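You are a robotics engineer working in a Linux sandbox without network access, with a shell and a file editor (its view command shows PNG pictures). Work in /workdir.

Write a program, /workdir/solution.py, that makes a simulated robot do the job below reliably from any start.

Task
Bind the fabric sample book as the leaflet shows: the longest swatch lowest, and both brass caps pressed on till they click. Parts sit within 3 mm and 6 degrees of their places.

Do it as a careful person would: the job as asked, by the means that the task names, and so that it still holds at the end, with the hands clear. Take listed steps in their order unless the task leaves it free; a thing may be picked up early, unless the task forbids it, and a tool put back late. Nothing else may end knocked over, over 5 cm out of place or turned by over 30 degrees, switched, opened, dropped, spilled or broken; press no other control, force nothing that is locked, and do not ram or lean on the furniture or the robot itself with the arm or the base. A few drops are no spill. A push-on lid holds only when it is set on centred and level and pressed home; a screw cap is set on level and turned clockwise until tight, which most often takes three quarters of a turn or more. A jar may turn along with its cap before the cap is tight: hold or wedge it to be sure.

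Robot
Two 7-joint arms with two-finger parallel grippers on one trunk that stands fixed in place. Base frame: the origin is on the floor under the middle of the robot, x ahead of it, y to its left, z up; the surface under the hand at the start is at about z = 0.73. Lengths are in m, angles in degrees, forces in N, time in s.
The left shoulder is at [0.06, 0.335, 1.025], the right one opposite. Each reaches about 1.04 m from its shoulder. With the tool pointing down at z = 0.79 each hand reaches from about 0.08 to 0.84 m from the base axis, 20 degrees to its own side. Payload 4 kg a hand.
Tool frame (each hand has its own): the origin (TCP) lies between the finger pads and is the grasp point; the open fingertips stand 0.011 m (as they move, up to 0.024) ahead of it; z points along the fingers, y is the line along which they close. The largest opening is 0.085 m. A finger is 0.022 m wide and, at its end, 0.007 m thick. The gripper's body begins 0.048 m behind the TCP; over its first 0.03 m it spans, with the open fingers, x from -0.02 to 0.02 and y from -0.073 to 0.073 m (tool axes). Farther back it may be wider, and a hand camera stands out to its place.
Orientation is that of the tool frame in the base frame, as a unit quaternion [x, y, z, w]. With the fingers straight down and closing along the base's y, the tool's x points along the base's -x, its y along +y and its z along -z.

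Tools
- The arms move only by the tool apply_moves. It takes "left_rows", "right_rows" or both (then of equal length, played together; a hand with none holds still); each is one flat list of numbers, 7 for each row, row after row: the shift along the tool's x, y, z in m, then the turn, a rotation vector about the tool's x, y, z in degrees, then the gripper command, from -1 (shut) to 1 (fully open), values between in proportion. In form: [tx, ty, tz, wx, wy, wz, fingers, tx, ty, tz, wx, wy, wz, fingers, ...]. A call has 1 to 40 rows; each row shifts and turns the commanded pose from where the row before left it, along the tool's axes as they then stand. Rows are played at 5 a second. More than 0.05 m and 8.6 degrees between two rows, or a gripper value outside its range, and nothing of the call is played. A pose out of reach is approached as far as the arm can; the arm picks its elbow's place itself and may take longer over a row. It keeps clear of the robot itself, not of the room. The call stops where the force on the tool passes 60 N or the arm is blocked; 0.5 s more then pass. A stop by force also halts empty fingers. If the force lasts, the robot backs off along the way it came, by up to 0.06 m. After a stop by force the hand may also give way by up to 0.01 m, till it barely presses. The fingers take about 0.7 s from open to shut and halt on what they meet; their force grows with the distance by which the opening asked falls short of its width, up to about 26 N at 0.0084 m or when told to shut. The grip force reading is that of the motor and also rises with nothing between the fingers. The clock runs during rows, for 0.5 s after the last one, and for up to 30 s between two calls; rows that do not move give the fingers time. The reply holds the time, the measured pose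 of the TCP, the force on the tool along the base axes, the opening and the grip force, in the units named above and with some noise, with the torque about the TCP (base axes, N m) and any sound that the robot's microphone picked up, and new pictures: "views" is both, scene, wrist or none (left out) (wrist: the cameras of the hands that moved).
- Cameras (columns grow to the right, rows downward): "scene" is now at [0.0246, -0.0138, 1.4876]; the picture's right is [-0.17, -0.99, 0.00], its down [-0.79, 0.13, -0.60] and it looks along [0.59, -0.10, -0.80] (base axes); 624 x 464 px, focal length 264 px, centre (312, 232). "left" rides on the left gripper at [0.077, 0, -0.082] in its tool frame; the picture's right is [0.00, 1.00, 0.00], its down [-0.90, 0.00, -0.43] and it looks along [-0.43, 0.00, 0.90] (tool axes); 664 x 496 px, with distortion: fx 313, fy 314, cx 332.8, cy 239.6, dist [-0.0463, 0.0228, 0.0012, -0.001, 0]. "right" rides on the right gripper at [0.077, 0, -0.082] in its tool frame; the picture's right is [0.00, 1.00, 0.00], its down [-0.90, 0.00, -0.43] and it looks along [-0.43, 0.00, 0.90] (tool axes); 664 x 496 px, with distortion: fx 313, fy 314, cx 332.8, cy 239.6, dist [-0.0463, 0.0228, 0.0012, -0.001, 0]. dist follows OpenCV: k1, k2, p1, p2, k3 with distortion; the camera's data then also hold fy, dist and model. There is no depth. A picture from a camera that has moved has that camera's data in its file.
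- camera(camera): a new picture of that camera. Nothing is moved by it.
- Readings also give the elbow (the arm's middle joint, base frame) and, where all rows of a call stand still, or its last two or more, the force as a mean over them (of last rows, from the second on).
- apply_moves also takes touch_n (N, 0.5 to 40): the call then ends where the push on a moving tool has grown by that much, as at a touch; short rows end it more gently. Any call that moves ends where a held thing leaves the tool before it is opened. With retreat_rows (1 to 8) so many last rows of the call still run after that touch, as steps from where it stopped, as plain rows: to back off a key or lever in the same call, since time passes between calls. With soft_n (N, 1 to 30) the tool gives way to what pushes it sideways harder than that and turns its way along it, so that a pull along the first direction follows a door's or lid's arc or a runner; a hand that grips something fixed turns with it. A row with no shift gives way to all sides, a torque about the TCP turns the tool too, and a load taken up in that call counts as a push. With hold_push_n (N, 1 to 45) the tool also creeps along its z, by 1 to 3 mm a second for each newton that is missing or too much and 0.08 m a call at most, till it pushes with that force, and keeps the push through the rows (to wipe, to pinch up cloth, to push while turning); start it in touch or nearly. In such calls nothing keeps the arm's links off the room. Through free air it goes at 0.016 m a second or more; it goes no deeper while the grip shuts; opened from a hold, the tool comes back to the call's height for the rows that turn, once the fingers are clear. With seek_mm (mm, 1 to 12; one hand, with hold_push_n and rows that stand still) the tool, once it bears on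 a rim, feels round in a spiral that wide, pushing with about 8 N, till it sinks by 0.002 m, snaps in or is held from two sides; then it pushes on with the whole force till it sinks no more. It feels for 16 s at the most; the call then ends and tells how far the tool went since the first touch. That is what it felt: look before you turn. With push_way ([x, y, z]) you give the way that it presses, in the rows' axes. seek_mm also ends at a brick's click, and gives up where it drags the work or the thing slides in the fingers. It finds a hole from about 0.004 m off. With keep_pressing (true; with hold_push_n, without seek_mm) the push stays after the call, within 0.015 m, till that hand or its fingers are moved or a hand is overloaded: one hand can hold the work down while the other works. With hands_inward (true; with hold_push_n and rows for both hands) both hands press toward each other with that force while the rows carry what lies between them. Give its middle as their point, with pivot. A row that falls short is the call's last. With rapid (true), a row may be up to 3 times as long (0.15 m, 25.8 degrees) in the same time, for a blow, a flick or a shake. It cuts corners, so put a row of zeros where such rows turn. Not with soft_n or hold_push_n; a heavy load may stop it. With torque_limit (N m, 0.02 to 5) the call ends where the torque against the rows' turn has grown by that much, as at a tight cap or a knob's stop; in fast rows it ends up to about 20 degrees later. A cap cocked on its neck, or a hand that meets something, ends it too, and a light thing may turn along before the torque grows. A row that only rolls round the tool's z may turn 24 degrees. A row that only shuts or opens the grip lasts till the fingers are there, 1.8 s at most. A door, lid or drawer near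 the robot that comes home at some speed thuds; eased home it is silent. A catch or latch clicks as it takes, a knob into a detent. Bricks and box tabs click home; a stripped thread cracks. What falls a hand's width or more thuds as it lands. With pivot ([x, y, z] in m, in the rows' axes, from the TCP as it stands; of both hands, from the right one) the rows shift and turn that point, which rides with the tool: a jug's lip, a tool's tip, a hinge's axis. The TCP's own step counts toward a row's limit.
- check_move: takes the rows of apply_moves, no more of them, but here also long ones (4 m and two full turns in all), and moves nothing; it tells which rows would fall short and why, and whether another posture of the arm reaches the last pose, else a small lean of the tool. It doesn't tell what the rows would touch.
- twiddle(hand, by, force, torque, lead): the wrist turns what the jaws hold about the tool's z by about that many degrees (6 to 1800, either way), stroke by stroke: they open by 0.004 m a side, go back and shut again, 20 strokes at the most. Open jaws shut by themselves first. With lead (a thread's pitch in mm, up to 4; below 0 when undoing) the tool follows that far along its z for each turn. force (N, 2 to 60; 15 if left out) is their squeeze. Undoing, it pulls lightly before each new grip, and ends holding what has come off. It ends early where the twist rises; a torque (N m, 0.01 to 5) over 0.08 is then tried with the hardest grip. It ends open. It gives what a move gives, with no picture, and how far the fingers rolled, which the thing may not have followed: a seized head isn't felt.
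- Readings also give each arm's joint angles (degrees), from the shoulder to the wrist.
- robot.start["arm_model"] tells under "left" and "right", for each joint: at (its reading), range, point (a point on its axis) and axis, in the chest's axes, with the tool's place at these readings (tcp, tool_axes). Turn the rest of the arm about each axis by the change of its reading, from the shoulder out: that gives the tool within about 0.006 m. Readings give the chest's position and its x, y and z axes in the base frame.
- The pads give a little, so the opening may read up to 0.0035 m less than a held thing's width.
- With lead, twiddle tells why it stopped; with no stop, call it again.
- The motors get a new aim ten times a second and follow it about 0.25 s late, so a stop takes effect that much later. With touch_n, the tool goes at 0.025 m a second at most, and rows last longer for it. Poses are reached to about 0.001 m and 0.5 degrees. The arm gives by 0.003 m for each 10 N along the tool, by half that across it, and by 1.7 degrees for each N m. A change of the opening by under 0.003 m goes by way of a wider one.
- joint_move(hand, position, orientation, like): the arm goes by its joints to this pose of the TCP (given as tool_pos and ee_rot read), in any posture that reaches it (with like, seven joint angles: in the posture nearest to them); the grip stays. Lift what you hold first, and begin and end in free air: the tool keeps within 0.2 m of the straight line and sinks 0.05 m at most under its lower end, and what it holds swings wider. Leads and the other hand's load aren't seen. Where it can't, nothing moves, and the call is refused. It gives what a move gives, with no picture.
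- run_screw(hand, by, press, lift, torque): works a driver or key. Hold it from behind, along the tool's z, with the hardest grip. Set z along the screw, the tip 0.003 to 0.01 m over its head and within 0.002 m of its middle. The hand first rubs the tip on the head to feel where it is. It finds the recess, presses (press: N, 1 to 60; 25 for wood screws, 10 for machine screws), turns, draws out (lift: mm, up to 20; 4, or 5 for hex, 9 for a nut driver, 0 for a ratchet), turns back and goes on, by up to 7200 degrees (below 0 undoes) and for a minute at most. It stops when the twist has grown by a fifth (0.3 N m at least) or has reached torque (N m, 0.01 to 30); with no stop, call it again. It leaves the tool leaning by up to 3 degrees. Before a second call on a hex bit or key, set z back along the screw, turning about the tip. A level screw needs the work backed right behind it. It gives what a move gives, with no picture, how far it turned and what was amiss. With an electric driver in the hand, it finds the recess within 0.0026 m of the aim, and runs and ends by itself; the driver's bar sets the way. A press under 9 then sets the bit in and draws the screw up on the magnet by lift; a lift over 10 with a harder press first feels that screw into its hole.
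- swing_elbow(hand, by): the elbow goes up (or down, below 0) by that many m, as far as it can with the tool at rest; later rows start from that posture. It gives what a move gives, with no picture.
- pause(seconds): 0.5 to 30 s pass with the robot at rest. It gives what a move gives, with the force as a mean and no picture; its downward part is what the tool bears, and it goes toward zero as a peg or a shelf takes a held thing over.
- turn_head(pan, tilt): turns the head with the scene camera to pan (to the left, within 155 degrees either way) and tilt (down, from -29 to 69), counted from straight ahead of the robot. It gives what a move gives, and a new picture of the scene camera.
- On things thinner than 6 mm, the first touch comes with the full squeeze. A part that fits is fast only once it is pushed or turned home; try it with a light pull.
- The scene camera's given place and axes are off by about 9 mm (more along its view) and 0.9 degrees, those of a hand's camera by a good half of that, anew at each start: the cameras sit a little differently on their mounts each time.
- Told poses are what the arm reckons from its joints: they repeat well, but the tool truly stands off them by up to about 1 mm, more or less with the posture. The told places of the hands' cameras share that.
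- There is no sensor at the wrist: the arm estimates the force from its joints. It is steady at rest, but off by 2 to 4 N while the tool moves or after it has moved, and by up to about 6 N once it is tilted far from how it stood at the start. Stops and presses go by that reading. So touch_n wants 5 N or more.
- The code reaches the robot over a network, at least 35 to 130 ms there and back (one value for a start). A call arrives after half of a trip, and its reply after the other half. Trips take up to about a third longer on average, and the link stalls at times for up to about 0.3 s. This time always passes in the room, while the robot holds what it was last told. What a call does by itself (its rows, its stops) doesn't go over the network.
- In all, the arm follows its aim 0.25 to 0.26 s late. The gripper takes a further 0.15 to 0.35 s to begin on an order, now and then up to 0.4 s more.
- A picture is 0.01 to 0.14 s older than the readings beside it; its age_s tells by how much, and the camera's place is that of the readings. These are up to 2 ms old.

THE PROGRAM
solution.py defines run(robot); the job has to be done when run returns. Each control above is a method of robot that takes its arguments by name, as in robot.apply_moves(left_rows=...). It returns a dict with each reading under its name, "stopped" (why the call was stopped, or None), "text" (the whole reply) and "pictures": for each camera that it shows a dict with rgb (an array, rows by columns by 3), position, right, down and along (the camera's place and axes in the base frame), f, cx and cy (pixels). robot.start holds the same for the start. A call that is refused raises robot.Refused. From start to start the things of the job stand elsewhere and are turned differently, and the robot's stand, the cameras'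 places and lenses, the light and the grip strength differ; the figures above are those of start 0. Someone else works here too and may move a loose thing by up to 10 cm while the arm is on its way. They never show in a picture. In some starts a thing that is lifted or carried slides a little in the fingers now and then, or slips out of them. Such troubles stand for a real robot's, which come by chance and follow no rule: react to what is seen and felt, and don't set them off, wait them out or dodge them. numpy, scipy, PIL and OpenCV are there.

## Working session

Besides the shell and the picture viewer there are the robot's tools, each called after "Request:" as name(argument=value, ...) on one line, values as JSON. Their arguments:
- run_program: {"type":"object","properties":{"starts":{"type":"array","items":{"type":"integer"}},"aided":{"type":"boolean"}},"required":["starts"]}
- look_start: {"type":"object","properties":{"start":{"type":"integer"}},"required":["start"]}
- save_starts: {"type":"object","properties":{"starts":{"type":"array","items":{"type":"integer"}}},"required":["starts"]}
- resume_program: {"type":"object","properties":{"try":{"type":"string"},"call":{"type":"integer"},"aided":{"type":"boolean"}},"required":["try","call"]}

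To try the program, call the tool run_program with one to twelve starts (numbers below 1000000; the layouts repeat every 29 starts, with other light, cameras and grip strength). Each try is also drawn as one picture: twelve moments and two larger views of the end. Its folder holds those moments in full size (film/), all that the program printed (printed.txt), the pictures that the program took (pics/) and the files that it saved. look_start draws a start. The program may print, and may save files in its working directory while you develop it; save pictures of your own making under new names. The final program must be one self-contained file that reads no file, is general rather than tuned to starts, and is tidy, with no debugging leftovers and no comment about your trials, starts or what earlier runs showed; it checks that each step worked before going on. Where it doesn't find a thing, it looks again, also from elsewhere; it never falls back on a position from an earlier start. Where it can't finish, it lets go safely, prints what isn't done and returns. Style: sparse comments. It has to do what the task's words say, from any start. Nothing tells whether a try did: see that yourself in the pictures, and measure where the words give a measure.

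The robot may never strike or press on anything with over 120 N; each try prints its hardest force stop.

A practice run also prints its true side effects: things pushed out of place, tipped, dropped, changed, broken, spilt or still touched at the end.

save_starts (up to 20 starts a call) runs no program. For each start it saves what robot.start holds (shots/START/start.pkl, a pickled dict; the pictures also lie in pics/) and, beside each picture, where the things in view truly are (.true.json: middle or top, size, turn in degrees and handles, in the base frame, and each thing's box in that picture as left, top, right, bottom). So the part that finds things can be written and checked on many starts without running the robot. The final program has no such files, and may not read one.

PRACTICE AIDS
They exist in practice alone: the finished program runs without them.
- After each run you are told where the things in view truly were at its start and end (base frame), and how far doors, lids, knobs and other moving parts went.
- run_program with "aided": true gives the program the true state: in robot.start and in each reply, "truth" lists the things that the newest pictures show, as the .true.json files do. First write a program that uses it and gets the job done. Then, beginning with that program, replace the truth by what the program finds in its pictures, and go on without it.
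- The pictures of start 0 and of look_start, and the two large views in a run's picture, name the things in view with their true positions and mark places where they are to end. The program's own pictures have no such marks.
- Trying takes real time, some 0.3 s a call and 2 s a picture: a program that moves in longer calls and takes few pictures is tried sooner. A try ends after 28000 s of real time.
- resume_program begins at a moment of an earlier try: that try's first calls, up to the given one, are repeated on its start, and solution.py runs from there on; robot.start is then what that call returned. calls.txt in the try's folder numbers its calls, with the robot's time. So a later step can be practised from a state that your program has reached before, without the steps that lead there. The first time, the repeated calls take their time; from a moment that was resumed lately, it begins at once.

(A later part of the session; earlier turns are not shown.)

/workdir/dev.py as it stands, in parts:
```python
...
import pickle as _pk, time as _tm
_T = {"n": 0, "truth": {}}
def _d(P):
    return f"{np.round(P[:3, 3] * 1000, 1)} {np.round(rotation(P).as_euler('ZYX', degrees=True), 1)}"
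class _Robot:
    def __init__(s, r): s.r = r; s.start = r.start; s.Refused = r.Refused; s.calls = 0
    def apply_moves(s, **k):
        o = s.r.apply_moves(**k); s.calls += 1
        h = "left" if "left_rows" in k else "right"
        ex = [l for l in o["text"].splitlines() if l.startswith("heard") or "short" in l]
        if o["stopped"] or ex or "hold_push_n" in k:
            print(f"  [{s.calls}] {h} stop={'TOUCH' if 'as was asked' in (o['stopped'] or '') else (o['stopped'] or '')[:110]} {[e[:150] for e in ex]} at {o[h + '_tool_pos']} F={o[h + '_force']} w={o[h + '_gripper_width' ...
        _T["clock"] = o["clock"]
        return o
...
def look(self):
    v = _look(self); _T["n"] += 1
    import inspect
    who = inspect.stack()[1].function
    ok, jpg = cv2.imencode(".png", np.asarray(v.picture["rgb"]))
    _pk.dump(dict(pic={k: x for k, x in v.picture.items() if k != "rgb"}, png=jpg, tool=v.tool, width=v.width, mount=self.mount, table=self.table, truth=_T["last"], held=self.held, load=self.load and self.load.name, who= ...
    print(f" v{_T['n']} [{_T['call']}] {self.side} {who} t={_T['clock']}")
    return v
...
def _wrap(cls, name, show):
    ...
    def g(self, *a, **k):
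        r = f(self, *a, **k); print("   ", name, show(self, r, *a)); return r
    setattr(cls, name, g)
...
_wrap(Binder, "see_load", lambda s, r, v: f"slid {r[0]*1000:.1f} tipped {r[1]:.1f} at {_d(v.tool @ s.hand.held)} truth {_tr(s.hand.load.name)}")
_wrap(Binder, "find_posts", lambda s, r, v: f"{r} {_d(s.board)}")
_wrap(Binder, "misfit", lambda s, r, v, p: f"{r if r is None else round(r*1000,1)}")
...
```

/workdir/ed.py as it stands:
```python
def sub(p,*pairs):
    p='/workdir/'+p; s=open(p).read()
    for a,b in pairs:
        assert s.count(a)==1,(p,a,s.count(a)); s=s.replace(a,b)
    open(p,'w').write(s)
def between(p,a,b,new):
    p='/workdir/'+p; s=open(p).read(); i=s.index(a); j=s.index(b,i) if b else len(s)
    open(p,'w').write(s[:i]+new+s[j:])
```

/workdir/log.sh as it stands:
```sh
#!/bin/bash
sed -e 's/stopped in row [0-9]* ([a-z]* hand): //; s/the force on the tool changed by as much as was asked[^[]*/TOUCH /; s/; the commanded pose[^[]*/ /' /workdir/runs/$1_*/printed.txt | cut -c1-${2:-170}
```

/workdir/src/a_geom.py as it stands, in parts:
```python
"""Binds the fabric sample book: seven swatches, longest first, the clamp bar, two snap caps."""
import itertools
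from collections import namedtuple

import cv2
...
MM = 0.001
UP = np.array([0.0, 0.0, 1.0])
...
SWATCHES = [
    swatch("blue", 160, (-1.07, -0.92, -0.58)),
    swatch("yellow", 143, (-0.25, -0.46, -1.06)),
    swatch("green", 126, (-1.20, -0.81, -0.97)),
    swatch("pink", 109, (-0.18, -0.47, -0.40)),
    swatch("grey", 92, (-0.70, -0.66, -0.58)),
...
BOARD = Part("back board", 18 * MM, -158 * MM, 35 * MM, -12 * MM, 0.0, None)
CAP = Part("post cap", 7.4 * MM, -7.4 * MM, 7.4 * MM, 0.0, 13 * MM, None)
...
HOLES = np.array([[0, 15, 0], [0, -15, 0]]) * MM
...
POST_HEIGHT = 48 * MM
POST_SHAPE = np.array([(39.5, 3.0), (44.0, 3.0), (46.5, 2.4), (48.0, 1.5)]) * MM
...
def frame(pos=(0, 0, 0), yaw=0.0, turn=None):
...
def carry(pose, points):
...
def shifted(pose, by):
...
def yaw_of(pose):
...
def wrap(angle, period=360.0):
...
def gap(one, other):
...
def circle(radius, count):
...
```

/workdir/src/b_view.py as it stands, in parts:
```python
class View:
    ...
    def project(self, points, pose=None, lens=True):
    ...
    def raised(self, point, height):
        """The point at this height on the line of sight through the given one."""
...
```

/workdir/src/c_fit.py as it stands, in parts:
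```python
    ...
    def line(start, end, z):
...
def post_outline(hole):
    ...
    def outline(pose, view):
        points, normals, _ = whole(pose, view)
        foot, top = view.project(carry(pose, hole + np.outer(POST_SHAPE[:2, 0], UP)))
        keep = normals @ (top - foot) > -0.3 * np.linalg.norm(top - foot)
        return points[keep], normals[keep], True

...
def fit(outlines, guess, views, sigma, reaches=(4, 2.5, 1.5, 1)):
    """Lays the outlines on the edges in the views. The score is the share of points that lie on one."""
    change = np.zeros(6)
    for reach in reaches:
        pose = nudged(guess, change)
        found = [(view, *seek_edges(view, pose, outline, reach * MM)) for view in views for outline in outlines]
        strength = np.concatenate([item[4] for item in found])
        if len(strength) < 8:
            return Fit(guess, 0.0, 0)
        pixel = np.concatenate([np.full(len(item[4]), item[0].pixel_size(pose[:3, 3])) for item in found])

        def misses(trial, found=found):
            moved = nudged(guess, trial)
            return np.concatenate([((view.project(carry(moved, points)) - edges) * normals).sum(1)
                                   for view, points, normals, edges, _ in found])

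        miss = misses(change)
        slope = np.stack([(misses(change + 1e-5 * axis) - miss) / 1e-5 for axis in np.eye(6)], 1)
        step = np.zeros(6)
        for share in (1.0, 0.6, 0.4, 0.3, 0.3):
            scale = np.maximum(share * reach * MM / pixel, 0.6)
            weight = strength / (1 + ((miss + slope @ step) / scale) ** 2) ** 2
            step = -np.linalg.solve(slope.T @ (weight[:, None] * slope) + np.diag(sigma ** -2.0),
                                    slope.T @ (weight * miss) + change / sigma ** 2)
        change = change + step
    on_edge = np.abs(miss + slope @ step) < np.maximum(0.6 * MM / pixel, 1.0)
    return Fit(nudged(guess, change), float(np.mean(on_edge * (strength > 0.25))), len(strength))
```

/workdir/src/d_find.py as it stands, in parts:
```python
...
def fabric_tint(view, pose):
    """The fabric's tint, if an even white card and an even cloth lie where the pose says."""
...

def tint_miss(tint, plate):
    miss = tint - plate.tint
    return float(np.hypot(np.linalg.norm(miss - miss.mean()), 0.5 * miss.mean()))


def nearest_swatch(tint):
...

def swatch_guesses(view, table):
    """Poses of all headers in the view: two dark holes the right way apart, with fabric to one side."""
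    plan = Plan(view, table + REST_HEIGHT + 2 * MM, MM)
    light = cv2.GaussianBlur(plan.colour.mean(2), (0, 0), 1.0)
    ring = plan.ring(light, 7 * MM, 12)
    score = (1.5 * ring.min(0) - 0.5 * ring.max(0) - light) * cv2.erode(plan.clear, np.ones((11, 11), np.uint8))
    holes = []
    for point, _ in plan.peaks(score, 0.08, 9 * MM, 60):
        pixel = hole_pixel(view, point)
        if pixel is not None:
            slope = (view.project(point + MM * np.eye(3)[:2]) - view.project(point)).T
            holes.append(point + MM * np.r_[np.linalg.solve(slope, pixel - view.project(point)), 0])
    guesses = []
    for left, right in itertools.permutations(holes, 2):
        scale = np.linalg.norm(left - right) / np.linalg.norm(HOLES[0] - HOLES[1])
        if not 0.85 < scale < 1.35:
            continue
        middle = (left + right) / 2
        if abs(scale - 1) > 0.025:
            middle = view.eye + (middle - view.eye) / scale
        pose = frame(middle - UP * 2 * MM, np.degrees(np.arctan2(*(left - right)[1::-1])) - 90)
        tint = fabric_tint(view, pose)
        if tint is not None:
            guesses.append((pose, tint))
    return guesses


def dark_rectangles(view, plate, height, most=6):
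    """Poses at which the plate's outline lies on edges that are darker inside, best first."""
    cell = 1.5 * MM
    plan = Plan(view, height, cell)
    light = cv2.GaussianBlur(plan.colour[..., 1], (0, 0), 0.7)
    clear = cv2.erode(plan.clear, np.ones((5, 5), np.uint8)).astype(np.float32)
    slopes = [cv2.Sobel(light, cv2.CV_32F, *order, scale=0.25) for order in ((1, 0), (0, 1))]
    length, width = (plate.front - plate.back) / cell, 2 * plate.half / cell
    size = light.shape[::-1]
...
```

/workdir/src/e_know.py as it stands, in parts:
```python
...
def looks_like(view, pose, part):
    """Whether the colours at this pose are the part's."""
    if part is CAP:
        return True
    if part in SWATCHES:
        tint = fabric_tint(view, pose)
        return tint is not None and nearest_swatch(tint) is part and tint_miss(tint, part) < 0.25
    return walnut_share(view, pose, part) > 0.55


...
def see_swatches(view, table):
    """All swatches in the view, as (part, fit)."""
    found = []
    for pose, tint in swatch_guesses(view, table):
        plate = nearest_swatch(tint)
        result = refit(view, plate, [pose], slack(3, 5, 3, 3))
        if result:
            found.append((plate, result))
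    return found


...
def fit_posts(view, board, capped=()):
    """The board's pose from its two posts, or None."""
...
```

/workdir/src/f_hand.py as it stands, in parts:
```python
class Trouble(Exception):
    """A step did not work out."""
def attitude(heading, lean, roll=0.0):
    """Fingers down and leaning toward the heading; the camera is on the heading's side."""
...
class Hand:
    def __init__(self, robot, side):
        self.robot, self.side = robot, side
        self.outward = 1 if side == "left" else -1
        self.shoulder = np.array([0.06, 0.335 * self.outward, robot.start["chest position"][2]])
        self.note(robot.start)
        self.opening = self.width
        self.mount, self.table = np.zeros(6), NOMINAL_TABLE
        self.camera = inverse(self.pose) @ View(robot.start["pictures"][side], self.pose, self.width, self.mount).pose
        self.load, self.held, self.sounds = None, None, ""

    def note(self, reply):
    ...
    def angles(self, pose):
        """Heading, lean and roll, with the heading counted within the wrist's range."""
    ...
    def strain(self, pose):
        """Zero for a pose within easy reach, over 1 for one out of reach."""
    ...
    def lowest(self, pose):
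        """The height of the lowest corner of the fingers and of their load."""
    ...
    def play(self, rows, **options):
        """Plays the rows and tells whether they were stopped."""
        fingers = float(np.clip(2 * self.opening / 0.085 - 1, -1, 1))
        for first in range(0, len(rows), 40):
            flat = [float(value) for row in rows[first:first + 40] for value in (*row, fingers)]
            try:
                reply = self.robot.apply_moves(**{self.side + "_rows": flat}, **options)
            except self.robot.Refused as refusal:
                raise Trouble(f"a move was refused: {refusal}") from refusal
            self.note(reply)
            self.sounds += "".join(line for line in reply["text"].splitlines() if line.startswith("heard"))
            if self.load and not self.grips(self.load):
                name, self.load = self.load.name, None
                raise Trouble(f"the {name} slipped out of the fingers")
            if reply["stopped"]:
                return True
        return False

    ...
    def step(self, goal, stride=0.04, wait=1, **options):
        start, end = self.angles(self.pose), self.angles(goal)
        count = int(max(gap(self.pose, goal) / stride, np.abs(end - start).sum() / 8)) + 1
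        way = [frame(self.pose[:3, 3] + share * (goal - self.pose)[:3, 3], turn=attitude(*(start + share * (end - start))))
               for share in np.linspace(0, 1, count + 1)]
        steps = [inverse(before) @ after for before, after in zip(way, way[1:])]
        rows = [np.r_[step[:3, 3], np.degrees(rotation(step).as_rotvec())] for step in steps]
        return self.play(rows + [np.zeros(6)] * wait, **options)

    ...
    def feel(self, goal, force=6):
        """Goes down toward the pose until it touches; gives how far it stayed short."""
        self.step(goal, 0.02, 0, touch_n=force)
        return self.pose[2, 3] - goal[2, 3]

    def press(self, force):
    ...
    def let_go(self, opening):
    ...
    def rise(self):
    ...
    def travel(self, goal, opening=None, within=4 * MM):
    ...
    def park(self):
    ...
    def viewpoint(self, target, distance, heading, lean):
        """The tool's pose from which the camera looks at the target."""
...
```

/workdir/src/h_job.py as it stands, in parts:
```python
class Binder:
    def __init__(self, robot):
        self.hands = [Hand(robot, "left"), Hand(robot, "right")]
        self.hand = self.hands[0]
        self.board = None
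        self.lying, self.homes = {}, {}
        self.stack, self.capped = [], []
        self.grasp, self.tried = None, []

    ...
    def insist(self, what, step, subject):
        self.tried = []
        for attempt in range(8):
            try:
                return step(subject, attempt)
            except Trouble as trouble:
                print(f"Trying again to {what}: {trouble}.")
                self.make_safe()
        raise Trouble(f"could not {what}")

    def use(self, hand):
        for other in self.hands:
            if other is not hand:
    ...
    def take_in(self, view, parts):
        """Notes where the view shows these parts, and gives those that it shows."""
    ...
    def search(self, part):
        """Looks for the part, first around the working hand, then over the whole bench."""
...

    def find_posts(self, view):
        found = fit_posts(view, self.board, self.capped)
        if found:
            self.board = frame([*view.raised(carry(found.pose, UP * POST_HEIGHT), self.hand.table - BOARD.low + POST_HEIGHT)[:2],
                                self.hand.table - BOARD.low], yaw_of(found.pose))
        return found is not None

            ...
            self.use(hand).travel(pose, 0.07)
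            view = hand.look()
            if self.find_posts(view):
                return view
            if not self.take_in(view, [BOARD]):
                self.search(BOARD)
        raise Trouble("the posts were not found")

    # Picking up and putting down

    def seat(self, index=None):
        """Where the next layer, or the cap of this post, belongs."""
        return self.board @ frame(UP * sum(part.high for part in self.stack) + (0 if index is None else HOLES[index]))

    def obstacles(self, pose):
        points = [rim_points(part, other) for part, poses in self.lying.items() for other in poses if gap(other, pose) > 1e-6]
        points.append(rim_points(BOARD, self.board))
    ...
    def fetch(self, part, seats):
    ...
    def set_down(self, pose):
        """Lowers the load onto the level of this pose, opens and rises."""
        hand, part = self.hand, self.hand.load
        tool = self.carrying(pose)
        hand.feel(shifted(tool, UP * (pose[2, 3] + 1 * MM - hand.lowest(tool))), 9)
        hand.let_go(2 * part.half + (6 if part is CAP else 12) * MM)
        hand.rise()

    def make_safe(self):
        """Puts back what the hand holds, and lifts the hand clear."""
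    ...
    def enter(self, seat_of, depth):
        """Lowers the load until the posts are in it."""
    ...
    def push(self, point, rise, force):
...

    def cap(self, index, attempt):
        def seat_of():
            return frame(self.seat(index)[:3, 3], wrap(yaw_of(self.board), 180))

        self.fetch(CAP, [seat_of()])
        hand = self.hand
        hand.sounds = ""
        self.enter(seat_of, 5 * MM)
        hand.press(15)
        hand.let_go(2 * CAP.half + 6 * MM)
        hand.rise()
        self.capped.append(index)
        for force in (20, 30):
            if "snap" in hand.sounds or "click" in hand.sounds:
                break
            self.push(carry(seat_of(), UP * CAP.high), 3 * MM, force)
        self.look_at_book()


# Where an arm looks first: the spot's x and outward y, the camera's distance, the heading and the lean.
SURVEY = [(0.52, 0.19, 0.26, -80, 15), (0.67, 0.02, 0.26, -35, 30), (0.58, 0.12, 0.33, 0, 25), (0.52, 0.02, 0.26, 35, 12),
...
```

View /workdir/v/a.png

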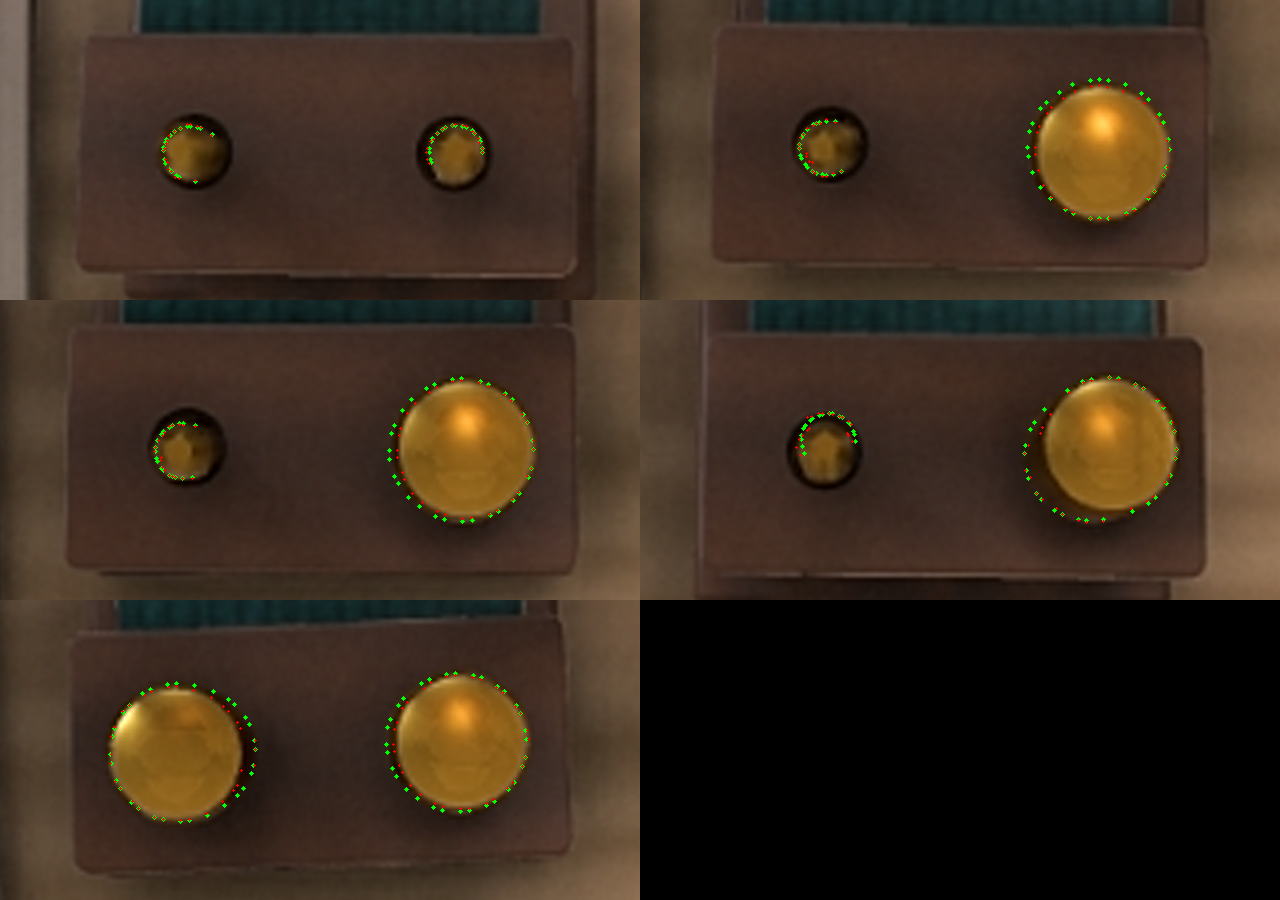

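```bash
cd /workdir && ./log.sh 011 | sed -n '24,40p;92,104p' | cut -c1-160; sed -n '36,44p' runs/011_start0/calls.txt
```

```text
    find_posts True [762.4 -48.  741.7] [-0.4  0.   0. ]
    feel short 4.0 off [ 0.5 -0.1]
 v13 [43] right enter t=91.0
    see_load slid 1.2 tipped 1.9 at [763.1 -48.  788. ] [-0.2 -2.1  0.9] truth [([0.696, -0.048, 0.789], 0.0, 1)]
    feel short -1.5 off [-0.3 -0.5]
 v14 [48] right look_at_book t=97.2
    find_posts True [762.4 -47.4 741.7] [0.4 0.  0. ]
    misfit 1.4
 v15 [51] left approach t=104.0
    approach yellow swatch left [784.3 131.6 741.2] [4.2 0.  0. ] ang [ 4. 20. -0.] open 0.066 back 0.025 truth [([0.726, 0.125, 0.744], 4.0, 0)]
    feel short -0.1 off [-0.3  0.9]
 v16 [58] left line_up t=112.7
    see_load slid 2.5 tipped 3.7 at [731.4 -46.2 803.7] [ 1.2 -2.1  2.9] truth [([0.673, -0.049, 0.806], 1.0, 2)]
    find_posts True [761.9 -45.6 741.2] [0.4 0.  0. ]
    feel short 0.2 off [-0.2  0.4]
 v17 [64] left enter t=118.0
    see_load slid 1.1 tipped 1.3 at [762.1 -45.8 783.1] [ 1.  -1.1  3.6] truth [([0.704, -0.048, 0.787], 1.0, 2)]
    see_load slid 0.6 tipped 0.8 at [763.4 -48.  787.7] [ 1.5 -0.7  2.2] truth [([0.739, -0.049, 0.79], 2.0, 1)]
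    feel short -3.0 off [-0.3  0.3]
 v34 [140] right look_at_book t=202.7
    find_posts True [763.2 -48.5 741.7] [0.1 0.  0. ]
    misfit 0.7
 v35 [142] right approach t=204.7
    approach teal swatch right [ 557.8 -135.2  741.7] [2.1 0.  0. ] ang [ 2. 20.  0.] open 0.066 back 0.015 truth [([0.542, -0.136, 0.744], 2.0, 0)]
    feel short -0.1 off [ 0.5 -0.2]
 v36 [148] right line_up t=212.0
    see_load slid 0.7 tipped 2.4 at [733.1 -47.7 804.5] [ 0.4 -2.8 -0.7] truth [([0.717, -0.048, 0.807], 0.0, 1)]
    find_posts True [763.1 -48.6 741.7] [-0.3  0.   0. ]
    feel short 5.1 off [0.  0.2]
 v37 [151] right enter t=214.4
36 84.6 s apply_moves
37 85.7 s apply_moves
38 87.3 s apply_moves
39 88.7 s apply_moves
40 88.8 s camera
41 90.0 s apply_moves
42 91.0 s apply_moves
43 91.1 s camera
44 93.3 s apply_moves
```

```bash
cd /workdir && python - <<'E'
from ed import *
sub('src/c_fit.py',
("""        foot, top = view.project(carry(pose, hole + np.outer(POST_SHAPE[:2, 0], UP)))
        keep = normals @ (top - foot) > -0.3 * np.linalg.norm(top - foot)
""","""        foot, top = view.project(carry(pose, hole + np.outer(POST_SHAPE[[0, -1], 0], UP)))
        keep = normals @ (top - foot) > -0.2 * np.linalg.norm(top - foot) - 1.3
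"""),
("""    on_edge = np.abs(miss + slope @ step) < np.maximum(0.6 * MM / pixel, 1.0)
""","""    brass = outlines[0](pose, views[0])[2]
    on_edge = np.abs(miss + slope @ step) < np.maximum((0.9 if brass else 0.6) * MM / pixel, 1.0)
"""))
between('src/d_find.py','    guesses = []\n    for left, right','def dark_rectangles','''    guesses = []
    for left, right in itertools.combinations(holes, 2):
        scale = np.linalg.norm(left - right) / np.linalg.norm(HOLES[0] - HOLES[1])
        if not 0.85 < scale < 1.35:
            continue
        middle = (left + right) / 2
        if abs(scale - 1) > 0.025:
            middle = view.eye + (middle - view.eye) / scale
        ways = [frame(middle - UP * 2 * MM, np.degrees(np.arctan2(*(left - right)[1::-1])) + turn) for turn in (90, -90)]
        named = [(*name_swatch(fabric_tint(view, pose)), pose) for pose in ways]
        plate, _, pose = min(named, key=lambda item: item[1])
        if plate:
            guesses.append((plate, pose))
    return guesses


''')
between('src/d_find.py','def tint_miss','def swatch_guesses','''def name_swatch(tint):
    """The swatch that has this tint, or None, and how doubtful that is."""
    if tint is None:
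        return None, np.inf
    misses = tint - np.array([plate.tint for plate in SWATCHES])
    shade = misses.mean(1)
    misses = np.hypot(np.linalg.norm(misses - shade[:, None], axis=1), 0.4 * shade)
    first, second = np.argsort(misses)[:2]
    doubt = misses[first] / misses[second]
    return (SWATCHES[first], doubt) if doubt < 0.7 and misses[first] < 0.45 else (None, np.inf)


''')
sub('src/d_find.py',('''"""Poses of all headers in the view: two''','''"""All headers in the view, as (part, pose): two'''))
sub('src/e_know.py',
("""        tint = fabric_tint(view, pose)
        return tint is not None and nearest_swatch(tint) is part and tint_miss(tint, part) < 0.25
""","""        return name_swatch(fabric_tint(view, pose))[0] is part
"""),
("""    for pose, tint in swatch_guesses(view, table):
        plate = nearest_swatch(tint)
""","""    for plate, pose in swatch_guesses(view, table):
"""))
sub('src/f_hand.py',
("""        self.load, self.held, self.sounds = None, None, ""
""","""        self.load, self.held = None, None
        self.clicked, self.lag = False, 0.0
"""),
("""            self.sounds += "".join(line for line in reply["text"].splitlines() if line.startswith("heard"))
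""","""            self.clicked |= bool(re.search(r"heard:.*(snap|click)", reply["text"]))
"""),
("""        start, end = self.angles(self.pose), self.angles(goal)
        count = int(max(gap(self.pose, goal) / stride, np.abs(end - start).sum() / 8)) + 1
        way = [frame(self.pose[:3, 3] + share * (goal - self.pose)[:3, 3], turn=attitude(*(start + share * (end - start))))
""","""        aim, self.lag = shifted(self.pose, -UP * self.lag), 0.0
        start, end = self.angles(aim), self.angles(goal)
        count = int(max(gap(aim, goal) / stride, np.abs(end - start).sum() / 8)) + 1
        way = [frame(aim[:3, 3] + share * (goal - aim)[:3, 3], turn=attitude(*(start + share * (end - start))))
"""),
("""        self.step(goal, 0.02, 0, touch_n=force)
        return self.pose[2, 3] - goal[2, 3]
""","""        stopped = self.step(goal, 0.02, 0, touch_n=force)
        short = self.pose[2, 3] - goal[2, 3]
        self.lag = short if short > 1 * MM and not stopped else 0.0
        return short

    def wriggle(self):
        rim = np.vstack([np.zeros(3), circle(1.2 * MM, 6), [1.2 * MM, 0, 0], np.zeros(3)])
        self.play([np.r_[step, 0, 0, 0] for step in np.diff(rim, axis=0) @ self.pose[:3, :3]])
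"""))
sub('src/a_geom.py',("import itertools\n","import itertools\nimport re\n"))
sub('src/h_job.py',
("""        hand.feel(shifted(tool, UP * (pose[2, 3] + 1 * MM - hand.lowest(tool))), 9)
""","""        tool = shifted(tool, UP * (pose[2, 3] + 1 * MM - hand.lowest(tool)))
        if hand.feel(tool, 9) > 5 * MM:
            hand.wriggle()
            hand.feel(tool, 9)
"""),
("""        self.make_safe()
        for hand in self.hands:
            hand.park()

    # Finding""","""        self.make_safe()
        if self.board is not None:
            self.hand.travel(self.hand.viewpoint(self.board[:3, 3], 0.38, 0, 40), within=0.01)

    # Finding"""))
between('src/h_job.py','    def cap(self','# Where an arm looks','''    def has_cap(self, index):
        """Looks whether a cap sits on this post."""
        self.capped = self.capped - {index}
        for _ in range(2):
            view = self.view_of_book()
            for capped in (self.capped | {index}, self.capped):
                if self.find_posts(view, capped):
                    self.capped = capped
                    self.take_in(view, [CAP])
                    return index in capped
            if not self.take_in(view, [BOARD]):
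                self.search(BOARD)
        raise Trouble("the posts were not found")

    def cap(self, index, attempt):
        def seat_of():
            return frame(self.seat(index)[:3, 3], wrap(yaw_of(self.board), 180))

        if not (attempt and self.has_cap(index)):
            self.fetch(CAP, [seat_of()])
            hand = self.hand
            for each in self.hands:
                each.clicked = False
            self.enter(seat_of, 5 * MM)
            hand.press(15)
            hand.let_go(2 * CAP.half + 6 * MM)
            hand.rise()
        for force in (20, 28, 36):
            if not self.has_cap(index):
                raise Trouble("the cap is not on its post")
            if any(hand.clicked for hand in self.hands):
                return
            self.push(carry(seat_of(), UP * CAP.high), 3 * MM, force)
        raise Trouble("no click was heard")


''')
between('src/h_job.py','    def find_posts','    # Picking up','''    def find_posts(self, view, capped=None):
        found = fit_posts(view, self.board, self.capped if capped is None else capped)
        if found:
            tips = view.raised(carry(found.pose, UP * POST_HEIGHT), self.hand.table - BOARD.low + POST_HEIGHT)
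            self.board = frame(tips - UP * POST_HEIGHT, yaw_of(found.pose))
        return found is not None

    def view_of_book(self):
        poses = [(hand, hand.viewpoint(carry(self.board, [-0.012, 0, 0.03]), 0.16, heading, lean))
                 for hand in self.hands for heading in (yaw_of(self.board), 0) for lean in (22, 32, 42)]
        hand, pose = min(poses, key=lambda item: 3 * item[0].strain(item[1]) + (item[0] is not self.hand))
        self.use(hand).travel(pose, 0.07)
        return hand.look()

    def look_at_book(self):
        """A view of the posts from above, wherever the board now is."""
        for _ in range(3):
            view = self.view_of_book()
            if self.find_posts(view):
                return view
            if not self.take_in(view, [BOARD]):
                self.search(BOARD)
        raise Trouble("the posts were not found")

''')
sub('src/h_job.py',("self.stack, self.capped = [], []","self.stack, self.capped = [], set()"))
sub('dev.py',('_T = {"n": 0, "truth": {}}\n','''_T = {"n": 0, "truth": {}}
_LOG = open("log.txt", "w", buffering=1)
_print = print
def _log(*a): _print(*a, file=_LOG)
def print(*a): _print(*a); _log(*a)
'''),
('            print(f"  [{s.calls}]','            _log(f"  [{s.calls}]'),('    print(f" v{_T','    _log(f" v{_T'),('print("   ", name','_log("   ", name'),
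('lambda s, r, v: f"{r} {_d(s.board)}"','lambda s, r, v, *a: f"{r} {a} {_d(s.board)}"'))
E
sed -i 's#printed.txt#log.txt#' log.sh; python t3.py 'sw'; ./build.sh
```

```text
{('blue', 'vis'): 28, ('yellow', 'vis'): 42, ('yellow', 'ok'): 39, ('green', 'vis'): 43, ('green', 'ok'): 41, ('pink', 'vis'): 56, ('pink', 'ok'): 57, ('grey', 'vis'): 43, ('grey', 'ok'): 47, ('red', 'vis'): 43, ('red', 'ok'): 43, ('teal', 'vis'): 47, ('teal', 'ok'): 49, ('blue', 'ok'): 30} 8.997006893157959
yellow [0.71 0.82 0.95] green [0.62 0.72 0.96] pink [0.71 0.83 0.95] grey [0.72 0.8  0.9 ] red [0.66 0.75 0.89] teal [0.77 0.82 0.89] blue [0.62 0.81 0.91] 
miss 11 false 2
1233 solution.py
```

Request:
run_program(starts=[1,2,3,4,10,11], aided=true)

```text
start 1: the program ran to its end; ended at 496 s after 400 calls; force stops 0; side effects: none; picture: runs/012_start1/film.png
truly, at the start (base frame, m): sample book back board middle [0.616, -0.065, 0.76], turned -91.0 degrees; blue twill swatch middle [0.668, -0.168, 0.744], turned -81.0 degrees; yellow tweed swatch middle [0.673, 0.132, 0.744], turned -86.0 degrees; green velvet swatch middle [0.54, -0.265, 0.744], turned -81.0 degrees; pink linen swatch middle [0.522, 0.045, 0.744], turned -86.0 degrees; grey wool swatch middle [0.509, 0.12, 0.744], turned -86.0 degrees; red canvas swatch middle [0.678, -0.243, 0.744], turned -81.0 degrees; teal corduroy swatch middle [0.508, -0.193, 0.744], turned -81.0 degrees; sample book clamp bar middle [0.639, 0.053, 0.746], turned -86.0 degrees; brass post cap middle [0.481, -0.086, 0.736], turned -135.0 degrees; brass post cap middle [0.759, -0.01, 0.736], turned 110.0 degrees; ribbed card rest middle [0.606, 0.089, 0.736], turned -86.0 degrees; ribbed card rest middle [0.613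, -0.215, 0.736], turned -81.0 degrees; black screw foot middle [0.665, -0.485, 0.841], turned -90.0 degrees; brass leg ferrule middle [0.665, -0.485, 0.826], turned -90.0 degrees; new beech bobbin middle [0.725, -0.355, 0.742], turned -90.0 degrees
truly, at the end (base frame, m): sample book back board middle [0.618, -0.065, 0.76], turned -91.0 degrees; blue twill swatch middle [0.621, -0.066, 0.744], turned -90.0 degrees; yellow tweed swatch middle [0.629, -0.066, 0.749], turned -90.0 degrees; green velvet swatch middle [0.638, -0.066, 0.753], turned -90.0 degrees; pink linen swatch middle [0.646, -0.066, 0.758], turned -90.0 degrees; grey wool swatch middle [0.655, -0.066, 0.762], turned -90.0 degrees; red canvas swatch middle [0.663, -0.066, 0.767], turned -90.0 degrees; teal corduroy swatch middle [0.672, -0.066, 0.771], turned -90.0 degrees; sample book clamp bar middle [0.688, -0.066, 0.777], turned -91.0 degrees; brass post cap middle [0.688, -0.051, 0.789], turned -142.0 degrees; brass post cap middle [0.687, -0.081, 0.789], turned 109.0 degrees; ribbed card rest middle [0.613, -0.215, 0.736], turned -81.0 degrees; ribbed card rest middle [0.606, 0.089, 0.736], turned -86.0 degrees; sample book leaflet middle [0.892, -0.048, 0.863], turned -90.0 degrees; new beech bobbin middle [0.725, -0.355, 0.742], turned -90.0 degrees
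Trying again to press a cap on till it clicks: the post cap could not be made out from close by.
Trying again to press a cap on till it clicks: the post cap could not be made out from close by.
Trying again to press a cap on till it clicks: the post cap could not be made out from close by.
Trying again to press a cap on till it clicks: the post cap could not be made out from close by.
Trying again to press a cap on till it clicks: the post cap could not be made out from close by.
Trying again to press a cap on till it clicks: the post cap could not be made out from close by.
The book is bound.
calls 400 pictures 139 cpu 78 clock 495.9

start 2: the program ran to its end; ended at 784 s after 583 calls; force stops 0; side effects: none; picture: runs/012_start2/film.png
truly, at the start (base frame, m): sample book back board middle [0.67, -0.061, 0.76], turned -90.0 degrees; blue twill swatch middle [0.664, -0.173, 0.744], turned -79.0 degrees; yellow tweed swatch middle [0.653, 0.114, 0.744], turned -90.0 degrees; green velvet swatch middle [0.538, -0.274, 0.744], turned -79.0 degrees; pink linen swatch middle [0.497, 0.037, 0.744], turned -90.0 degrees; grey wool swatch middle [0.488, 0.113, 0.744], turned -90.0 degrees; red canvas swatch middle [0.675, -0.248, 0.744], turned -79.0 degrees; teal corduroy swatch middle [0.504, -0.203, 0.744], turned -79.0 degrees; sample book clamp bar middle [0.614, 0.038, 0.746], turned -90.0 degrees; brass post cap middle [0.596, 0.167, 0.736], turned 0.0 degrees; brass post cap middle [0.497, -0.058, 0.736], turned 171.0 degrees; ribbed card rest middle [0.584, 0.076, 0.736], turned -90.0 degrees; ribbed card rest middle [0.61, -0.222, 0.736], turned -79.0 degrees; black screw foot middle [0.665, -0.485, 0.841], turned -90.0 degrees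; brass leg ferrule middle [0.665, -0.485, 0.826], turned -90.0 degrees; white leg bead middle [0.665, -0.485, 0.815], turned -90.0 degrees
truly, at the end (base frame, m): sample book back board middle [0.672, -0.06, 0.76], turned -89.0 degrees; blue twill swatch middle [0.674, -0.059, 0.744], turned -90.0 degrees; yellow tweed swatch middle [0.683, -0.059, 0.749], turned -89.0 degrees; green velvet swatch middle [0.691, -0.059, 0.753], turned -89.0 degrees; pink linen swatch middle [0.7, -0.059, 0.758], turned -89.0 degrees; grey wool swatch middle [0.708, -0.059, 0.762], turned -89.0 degrees; red canvas swatch middle [0.717, -0.059, 0.767], turned -89.0 degrees; teal corduroy swatch middle [0.725, -0.059, 0.771], turned -89.0 degrees; sample book clamp bar middle [0.614, 0.038, 0.746], turned -90.0 degrees; brass post cap middle [0.596, 0.167, 0.736], turned 0.0 degrees; brass post cap middle [0.497, -0.058, 0.736], turned 171.0 degrees; ribbed card rest middle [0.584, 0.075, 0.736], turned -90.0 degrees; sample book leaflet middle [0.892, -0.048, 0.863], turned -90.0 degrees; ribbed card rest middle [0.61, -0.222, 0.736], turned -79.0 degrees; new beech bobbin middle [0.725, -0.355, 0.742], turned -90.0 degrees
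Trying again to put the clamp bar on the posts: the clamp bar could not be made out from close by.
Trying again to put the clamp bar on the posts: the clamp bar could not be made out from close by.
Trying again to put the clamp bar on the posts: the clamp bar could not be made out from close by.
Trying again to put the clamp bar on the posts: the clamp bar could not be made out from close by.
Trying again to put the clamp bar on the posts: the clamp bar could not be made out from close by.
Trying again to put the clamp bar on the posts: the clamp bar could not be made out from close by.
Trying again to put the clamp bar on the posts: the clamp bar could not be made out from close by.
Trying again to put the clamp bar on the posts: the clamp bar could not be made out from close by.
Not finished: could not put the clamp bar on the posts.
calls 583 pictures 246 cpu 220 clock 783.9

start 3: the program ran to its end; ended at 316 s after 230 calls; force stops 0; side effects: none; picture: runs/012_start3/film.png
truly, at the start (base frame, m): sample book back board middle [0.659, 0.052, 0.76], turned -91.0 degrees; blue twill swatch middle [0.685, -0.049, 0.744], turned -87.0 degrees; yellow tweed swatch middle [0.689, 0.222, 0.744], turned -87.0 degrees; green velvet swatch middle [0.547, -0.132, 0.744], turned -87.0 degrees; pink linen swatch middle [0.536, 0.138, 0.744], turned -87.0 degrees; grey wool swatch middle [0.524, 0.214, 0.744], turned -87.0 degrees; red canvas swatch middle [0.687, -0.125, 0.744], turned -87.0 degrees; teal corduroy swatch middle [0.523, -0.058, 0.744], turned -87.0 degrees; sample book clamp bar middle [0.652, 0.144, 0.746], turned -87.0 degrees; brass post cap middle [0.439, 0.003, 0.736], turned -156.0 degrees; brass post cap middle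 [0.521, 0.039, 0.736], turned -38.0 degrees; ribbed card rest middle [0.625, -0.09, 0.736], turned -87.0 degrees; black screw foot middle [0.665, -0.385, 0.841], turned -90.0 degrees; brass leg ferrule middle [0.665, -0.385, 0.826], turned -90.0 degrees; new beech bobbin middle [0.725, -0.255, 0.742], turned -90.0 degrees; white leg bead middle [0.665, -0.385, 0.815], turned -90.0 degrees
truly, at the end (base frame, m): sample book back board middle [0.661, 0.053, 0.76], turned -90.0 degrees; blue twill swatch middle [0.663, 0.053, 0.744], turned -91.0 degrees; yellow tweed swatch middle [0.672, 0.053, 0.749], turned -91.0 degrees; green velvet swatch middle [0.681, 0.052, 0.753], turned -91.0 degrees; pink linen swatch middle [0.689, 0.053, 0.758], turned -91.0 degrees; grey wool swatch middle [0.697, 0.053, 0.762], turned -91.0 degrees; red canvas swatch middle [0.706, 0.052, 0.767], turned -91.0 degrees; teal corduroy swatch middle [0.714, 0.052, 0.771], turned -91.0 degrees; sample book clamp bar middle [0.73, 0.052, 0.777], turned -91.0 degrees; brass post cap middle [0.73, 0.037, 0.789], turned -153.0 degrees; brass post cap middle [0.731, 0.067, 0.789], turned -37.0 degrees; black screw foot middle [0.665, -0.385, 0.841], turned -90.0 degrees; white leg bead middle [0.665, -0.385, 0.815], turned -90.0 degrees; ribbed card rest middle [0.621, 0.18, 0.736], turned -87.0 degrees; ribbed card rest middle [0.625, -0.09, 0.736], turned -87.0 degrees; grey leg baluster middle [0.665, -0.385, 0.796], turned -90.0 degrees
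The book is bound.
calls 230 pictures 58 cpu 38 clock 315.6

start 4: the program crashed; ended at 287 s after 193 calls; force stops 0; side effects: none; picture: runs/012_start4/film.png
truly, at the start (base frame, m): sample book back board middle [0.642, 0.002, 0.76], turned -90.0 degrees; blue twill swatch middle [0.683, -0.075, 0.744], turned -90.0 degrees; yellow tweed swatch middle [0.654, 0.173, 0.744], turned -86.0 degrees; green velvet swatch middle [0.54, -0.15, 0.744], turned -90.0 degrees; pink linen swatch middle [0.503, 0.085, 0.744], turned -86.0 degrees; grey wool swatch middle [0.489, 0.16, 0.744], turned -86.0 degrees; red canvas swatch middle [0.68, -0.151, 0.744], turned -90.0 degrees; teal corduroy swatch middle [0.521, -0.074, 0.744], turned -90.0 degrees; sample book clamp bar middle [0.62, 0.094, 0.746], turned -86.0 degrees; brass post cap middle [0.59, -0.253, 0.736], turned 13.0 degrees; brass post cap middle [0.654, -0.254, 0.736], turned -112.0 degrees; ribbed card rest middle [0.587, 0.13, 0.736], turned -86.0 degrees; ribbed card rest middle [0.621, -0.113, 0.736], turned -90.0 degrees; black screw foot middle [0.665, -0.435, 0.841], turned -90.0 degrees; brass leg ferrule middle [0.665, -0.435, 0.826], turned -90.0 degrees; white leg bead middle [0.665, -0.435, 0.815], turned -90.0 degrees
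truly, at the end (base frame, m): sample book back board middle [0.643, 0.001, 0.76], turned -91.0 degrees; blue twill swatch middle [0.645, 0.001, 0.744], turned -90.0 degrees; yellow tweed swatch middle [0.654, 0.002, 0.749], turned -92.0 degrees; green velvet swatch middle [0.663, 0.002, 0.753], turned -92.0 degrees; pink linen swatch middle [0.671, 0.002, 0.758], turned -92.0 degrees; grey wool swatch middle [0.68, 0.002, 0.762], turned -92.0 degrees; red canvas swatch middle [0.666, -0.034, 0.752], turned -91.0 degrees; teal corduroy swatch middle [0.521, -0.074, 0.744], turned -90.0 degrees; sample book clamp bar middle [0.62, 0.094, 0.746], turned -86.0 degrees; brass post cap middle [0.59, -0.253, 0.736], turned 13.0 degrees; brass post cap middle [0.654, -0.254, 0.736], turned -112.0 degrees; ribbed card rest middle [0.621, -0.113, 0.736], turned -90.0 degrees; ribbed card rest middle [0.587, 0.13, 0.736], turned -86.0 degrees; sample book leaflet middle [0.892, 0.002, 0.863], turned -90.0 degrees; new beech bobbin middle [0.725, -0.305, 0.742], turned -90.0 degrees; black screw foot middle [0.665, -0.435, 0.841], turned -90.0 degrees
Trying again to put the red swatch on the posts: the red swatch slipped out of the fingers.
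Trying again to put the red swatch on the posts: the right arm did not get where it should.
Trying again to put the red swatch on the posts: the right arm did not get where it should.
Trying again to put the red swatch on the posts: the right arm did not get where it should.
Trying again to put the red swatch on the posts: the right arm did not get where it should.
Trying again to put the red swatch on the posts: the right arm did not get where it should.
Trying again to put the red swatch on the posts: the right arm did not get where it should.
Trying again to put the red swatch on the posts: the right arm did not get where it should.
Not finished: could not put the red swatch on the posts.
Traceback (most recent call last):
  File "solution.py", line 1177, in run
    binder.bind()
    ~~~~~~~~~~~^^
  File "solution.py", line 799, in bind
    self.insist(f"put the {part.name} on the posts", self.lay, part)
    ~~~~~~~~~~~^^^^^^^^^^^^^^^^^^^^^^^^^^^^^^^^^^^^^^^^^^^^^^^^^^^^^
  File "solution.py", line 813, in insist
    raise Trouble(f"could not {what}")
<run_path>.Trouble: could not put the red swatch on the posts

During handling of the above exception, another exception occurred:

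Traceback (most recent call last):
  File "solution.py", line 1233, in run
    _run(r); print("calls", r.calls, "pictures", _T["n"], "cpu", round(_tm.process_time() - t0), "clock", _T["clock"])
    ~~~~^^^
  File "solution.py", line 1181, in run
    binder.finish()
    ~~~~~~~~~~~~~^^
  File "solution.py", line 825, in finish
    self.hand.travel(self.hand.viewpoint(self.board[:3, 3], 0.38, 0, 40), within=0.01)
    ~~~~~~~~~~~~~~~~^^^^^^^^^^^^^^^^^^^^^^^^^^^^^^^^^^^^^^^^^^^^^^^^^^^^^^^^^^^^^^^^^^
  File "solution.py", line 677, in travel
    self.move(self.above(goal), within)
    ~~~~~~~~~^^^^^^^^^^^^^^^^^^^^^^^^^^
  File "solution.py", line 641, in move
    raise Trouble(f"the {self.side} arm did not get where it should")
<run_path>.Trouble: the right arm did not get where it should

start 10: the program ran to its end; ended at 387 s after 238 calls; force stops 0; side effects: none; picture: runs/012_start10/film.png
truly, at the start (base frame, m): sample book back board middle [0.621, 0.098, 0.76], turned 91.0 degrees; blue twill swatch middle [0.682, 0.013, 0.744], turned -92.0 degrees; yellow tweed swatch middle [0.66, 0.265, 0.744], turned -88.0 degrees; green velvet swatch middle [0.538, -0.059, 0.744], turned -92.0 degrees; pink linen swatch middle [0.505, 0.184, 0.744], turned -88.0 degrees; grey wool swatch middle [0.495, 0.26, 0.744], turned -88.0 degrees; red canvas swatch middle [0.678, -0.063, 0.744], turned -92.0 degrees; teal corduroy swatch middle [0.52, 0.018, 0.744], turned -92.0 degrees; sample book clamp bar middle [0.622, 0.188, 0.746], turned -88.0 degrees; brass post cap middle [0.767, 0.129, 0.736], turned -128.0 degrees; brass post cap middle [0.531, -0.121, 0.736], turned -7.0 degrees; black screw foot middle [0.665, -0.335, 0.841], turned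 -90.0 degrees; brass leg ferrule middle [0.665, -0.335, 0.826], turned -90.0 degrees; ribbed card rest middle [0.619, -0.024, 0.736], turned -92.0 degrees; white leg bead middle [0.665, -0.335, 0.815], turned -90.0 degrees; ribbed card rest middle [0.591, 0.225, 0.736], turned -88.0 degrees
truly, at the end (base frame, m): sample book back board middle [0.622, 0.098, 0.76], turned 92.0 degrees; blue twill swatch middle [0.619, 0.097, 0.744], turned 91.0 degrees; yellow tweed swatch middle [0.61, 0.097, 0.749], turned 91.0 degrees; green velvet swatch middle [0.602, 0.097, 0.753], turned 92.0 degrees; pink linen swatch middle [0.593, 0.097, 0.758], turned 92.0 degrees; grey wool swatch middle [0.585, 0.096, 0.762], turned 92.0 degrees; red canvas swatch middle [0.576, 0.096, 0.767], turned 92.0 degrees; teal corduroy swatch middle [0.568, 0.096, 0.771], turned 92.0 degrees; sample book clamp bar middle [0.552, 0.096, 0.777], turned 91.0 degrees; brass post cap middle [0.551, 0.111, 0.789], turned -126.0 degrees; brass post cap middle [0.552, 0.081, 0.789], turned -1.0 degrees; black screw foot middle [0.665, -0.335, 0.841], turned -90.0 degrees; white leg bead middle [0.665, -0.335, 0.815], turned -90.0 degrees; grey leg baluster middle [0.665, -0.335, 0.796], turned -90.0 degrees; dark leg collar middle [0.665, -0.335, 0.778], turned -90.0 degrees; ribbed card rest middle [0.591, 0.225, 0.736], turned -88.0 degrees
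Trying again to put the grey swatch on the posts: the grey swatch slipped out of the fingers.
The book is bound.
calls 238 pictures 56 cpu 35 clock 386.5

start 11: the program ran to its end; ended at 309 s after 220 calls; force stops 0; side effects: none; picture: runs/012_start11/film.png
truly, at the start (base frame, m): sample book back board middle [0.661, 0.062, 0.76], turned -90.0 degrees; blue twill swatch middle [0.732, -0.036, 0.744], turned -90.0 degrees; yellow tweed swatch middle [0.725, 0.225, 0.744], turned -88.0 degrees; green velvet swatch middle [0.59, -0.112, 0.744], turned -90.0 degrees; pink linen swatch middle [0.57, 0.144, 0.744], turned -88.0 degrees; grey wool swatch middle [0.56, 0.22, 0.744], turned -88.0 degrees; red canvas swatch middle [0.73, -0.112, 0.744], turned -90.0 degrees; teal corduroy swatch middle [0.57, -0.036, 0.744], turned -90.0 degrees; sample book clamp bar middle [0.687, 0.148, 0.746], turned -88.0 degrees; brass post cap middle [0.527, -0.171, 0.736], turned -157.0 degrees; brass post cap middle [0.49, -0.003, 0.736], turned 36.0 degrees; ribbed card rest middle [0.67, -0.074, 0.736], turned -90.0 degrees; ribbed card rest middle [0.656, 0.185, 0.736], turned -88.0 degrees; black screw foot middle [0.715, -0.385, 0.841], turned -90.0 degrees; brass leg ferrule middle [0.715, -0.385, 0.826], turned -90.0 degrees; white leg bead middle [0.715, -0.385, 0.815], turned -90.0 degrees
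truly, at the end (base frame, m): sample book back board middle [0.663, 0.064, 0.76], turned -90.0 degrees; blue twill swatch middle [0.666, 0.064, 0.744], turned -91.0 degrees; yellow tweed swatch middle [0.674, 0.064, 0.749], turned -91.0 degrees; green velvet swatch middle [0.683, 0.065, 0.753], turned -91.0 degrees; pink linen swatch middle [0.691, 0.065, 0.758], turned -91.0 degrees; grey wool swatch middle [0.7, 0.064, 0.762], turned -91.0 degrees; red canvas swatch middle [0.708, 0.064, 0.767], turned -91.0 degrees; teal corduroy swatch middle [0.717, 0.064, 0.771], turned -91.0 degrees; sample book clamp bar middle [0.733, 0.064, 0.777], turned -91.0 degrees; brass post cap middle [0.733, 0.079, 0.789], turned -156.0 degrees; brass post cap middle [0.733, 0.049, 0.789], turned 36.0 degrees; ribbed card rest middle [0.656, 0.185, 0.736], turned -88.0 degrees; ribbed card rest middle [0.67, -0.074, 0.736], turned -90.0 degrees; black screw foot middle [0.715, -0.385, 0.841], turned -90.0 degrees; brass leg ferrule middle [0.715, -0.385, 0.826], turned -90.0 degrees; white leg bead middle [0.715, -0.385, 0.815], turned -90.0 degrees
The book is bound.
calls 220 pictures 51 cpu 33 clock 309.1
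```

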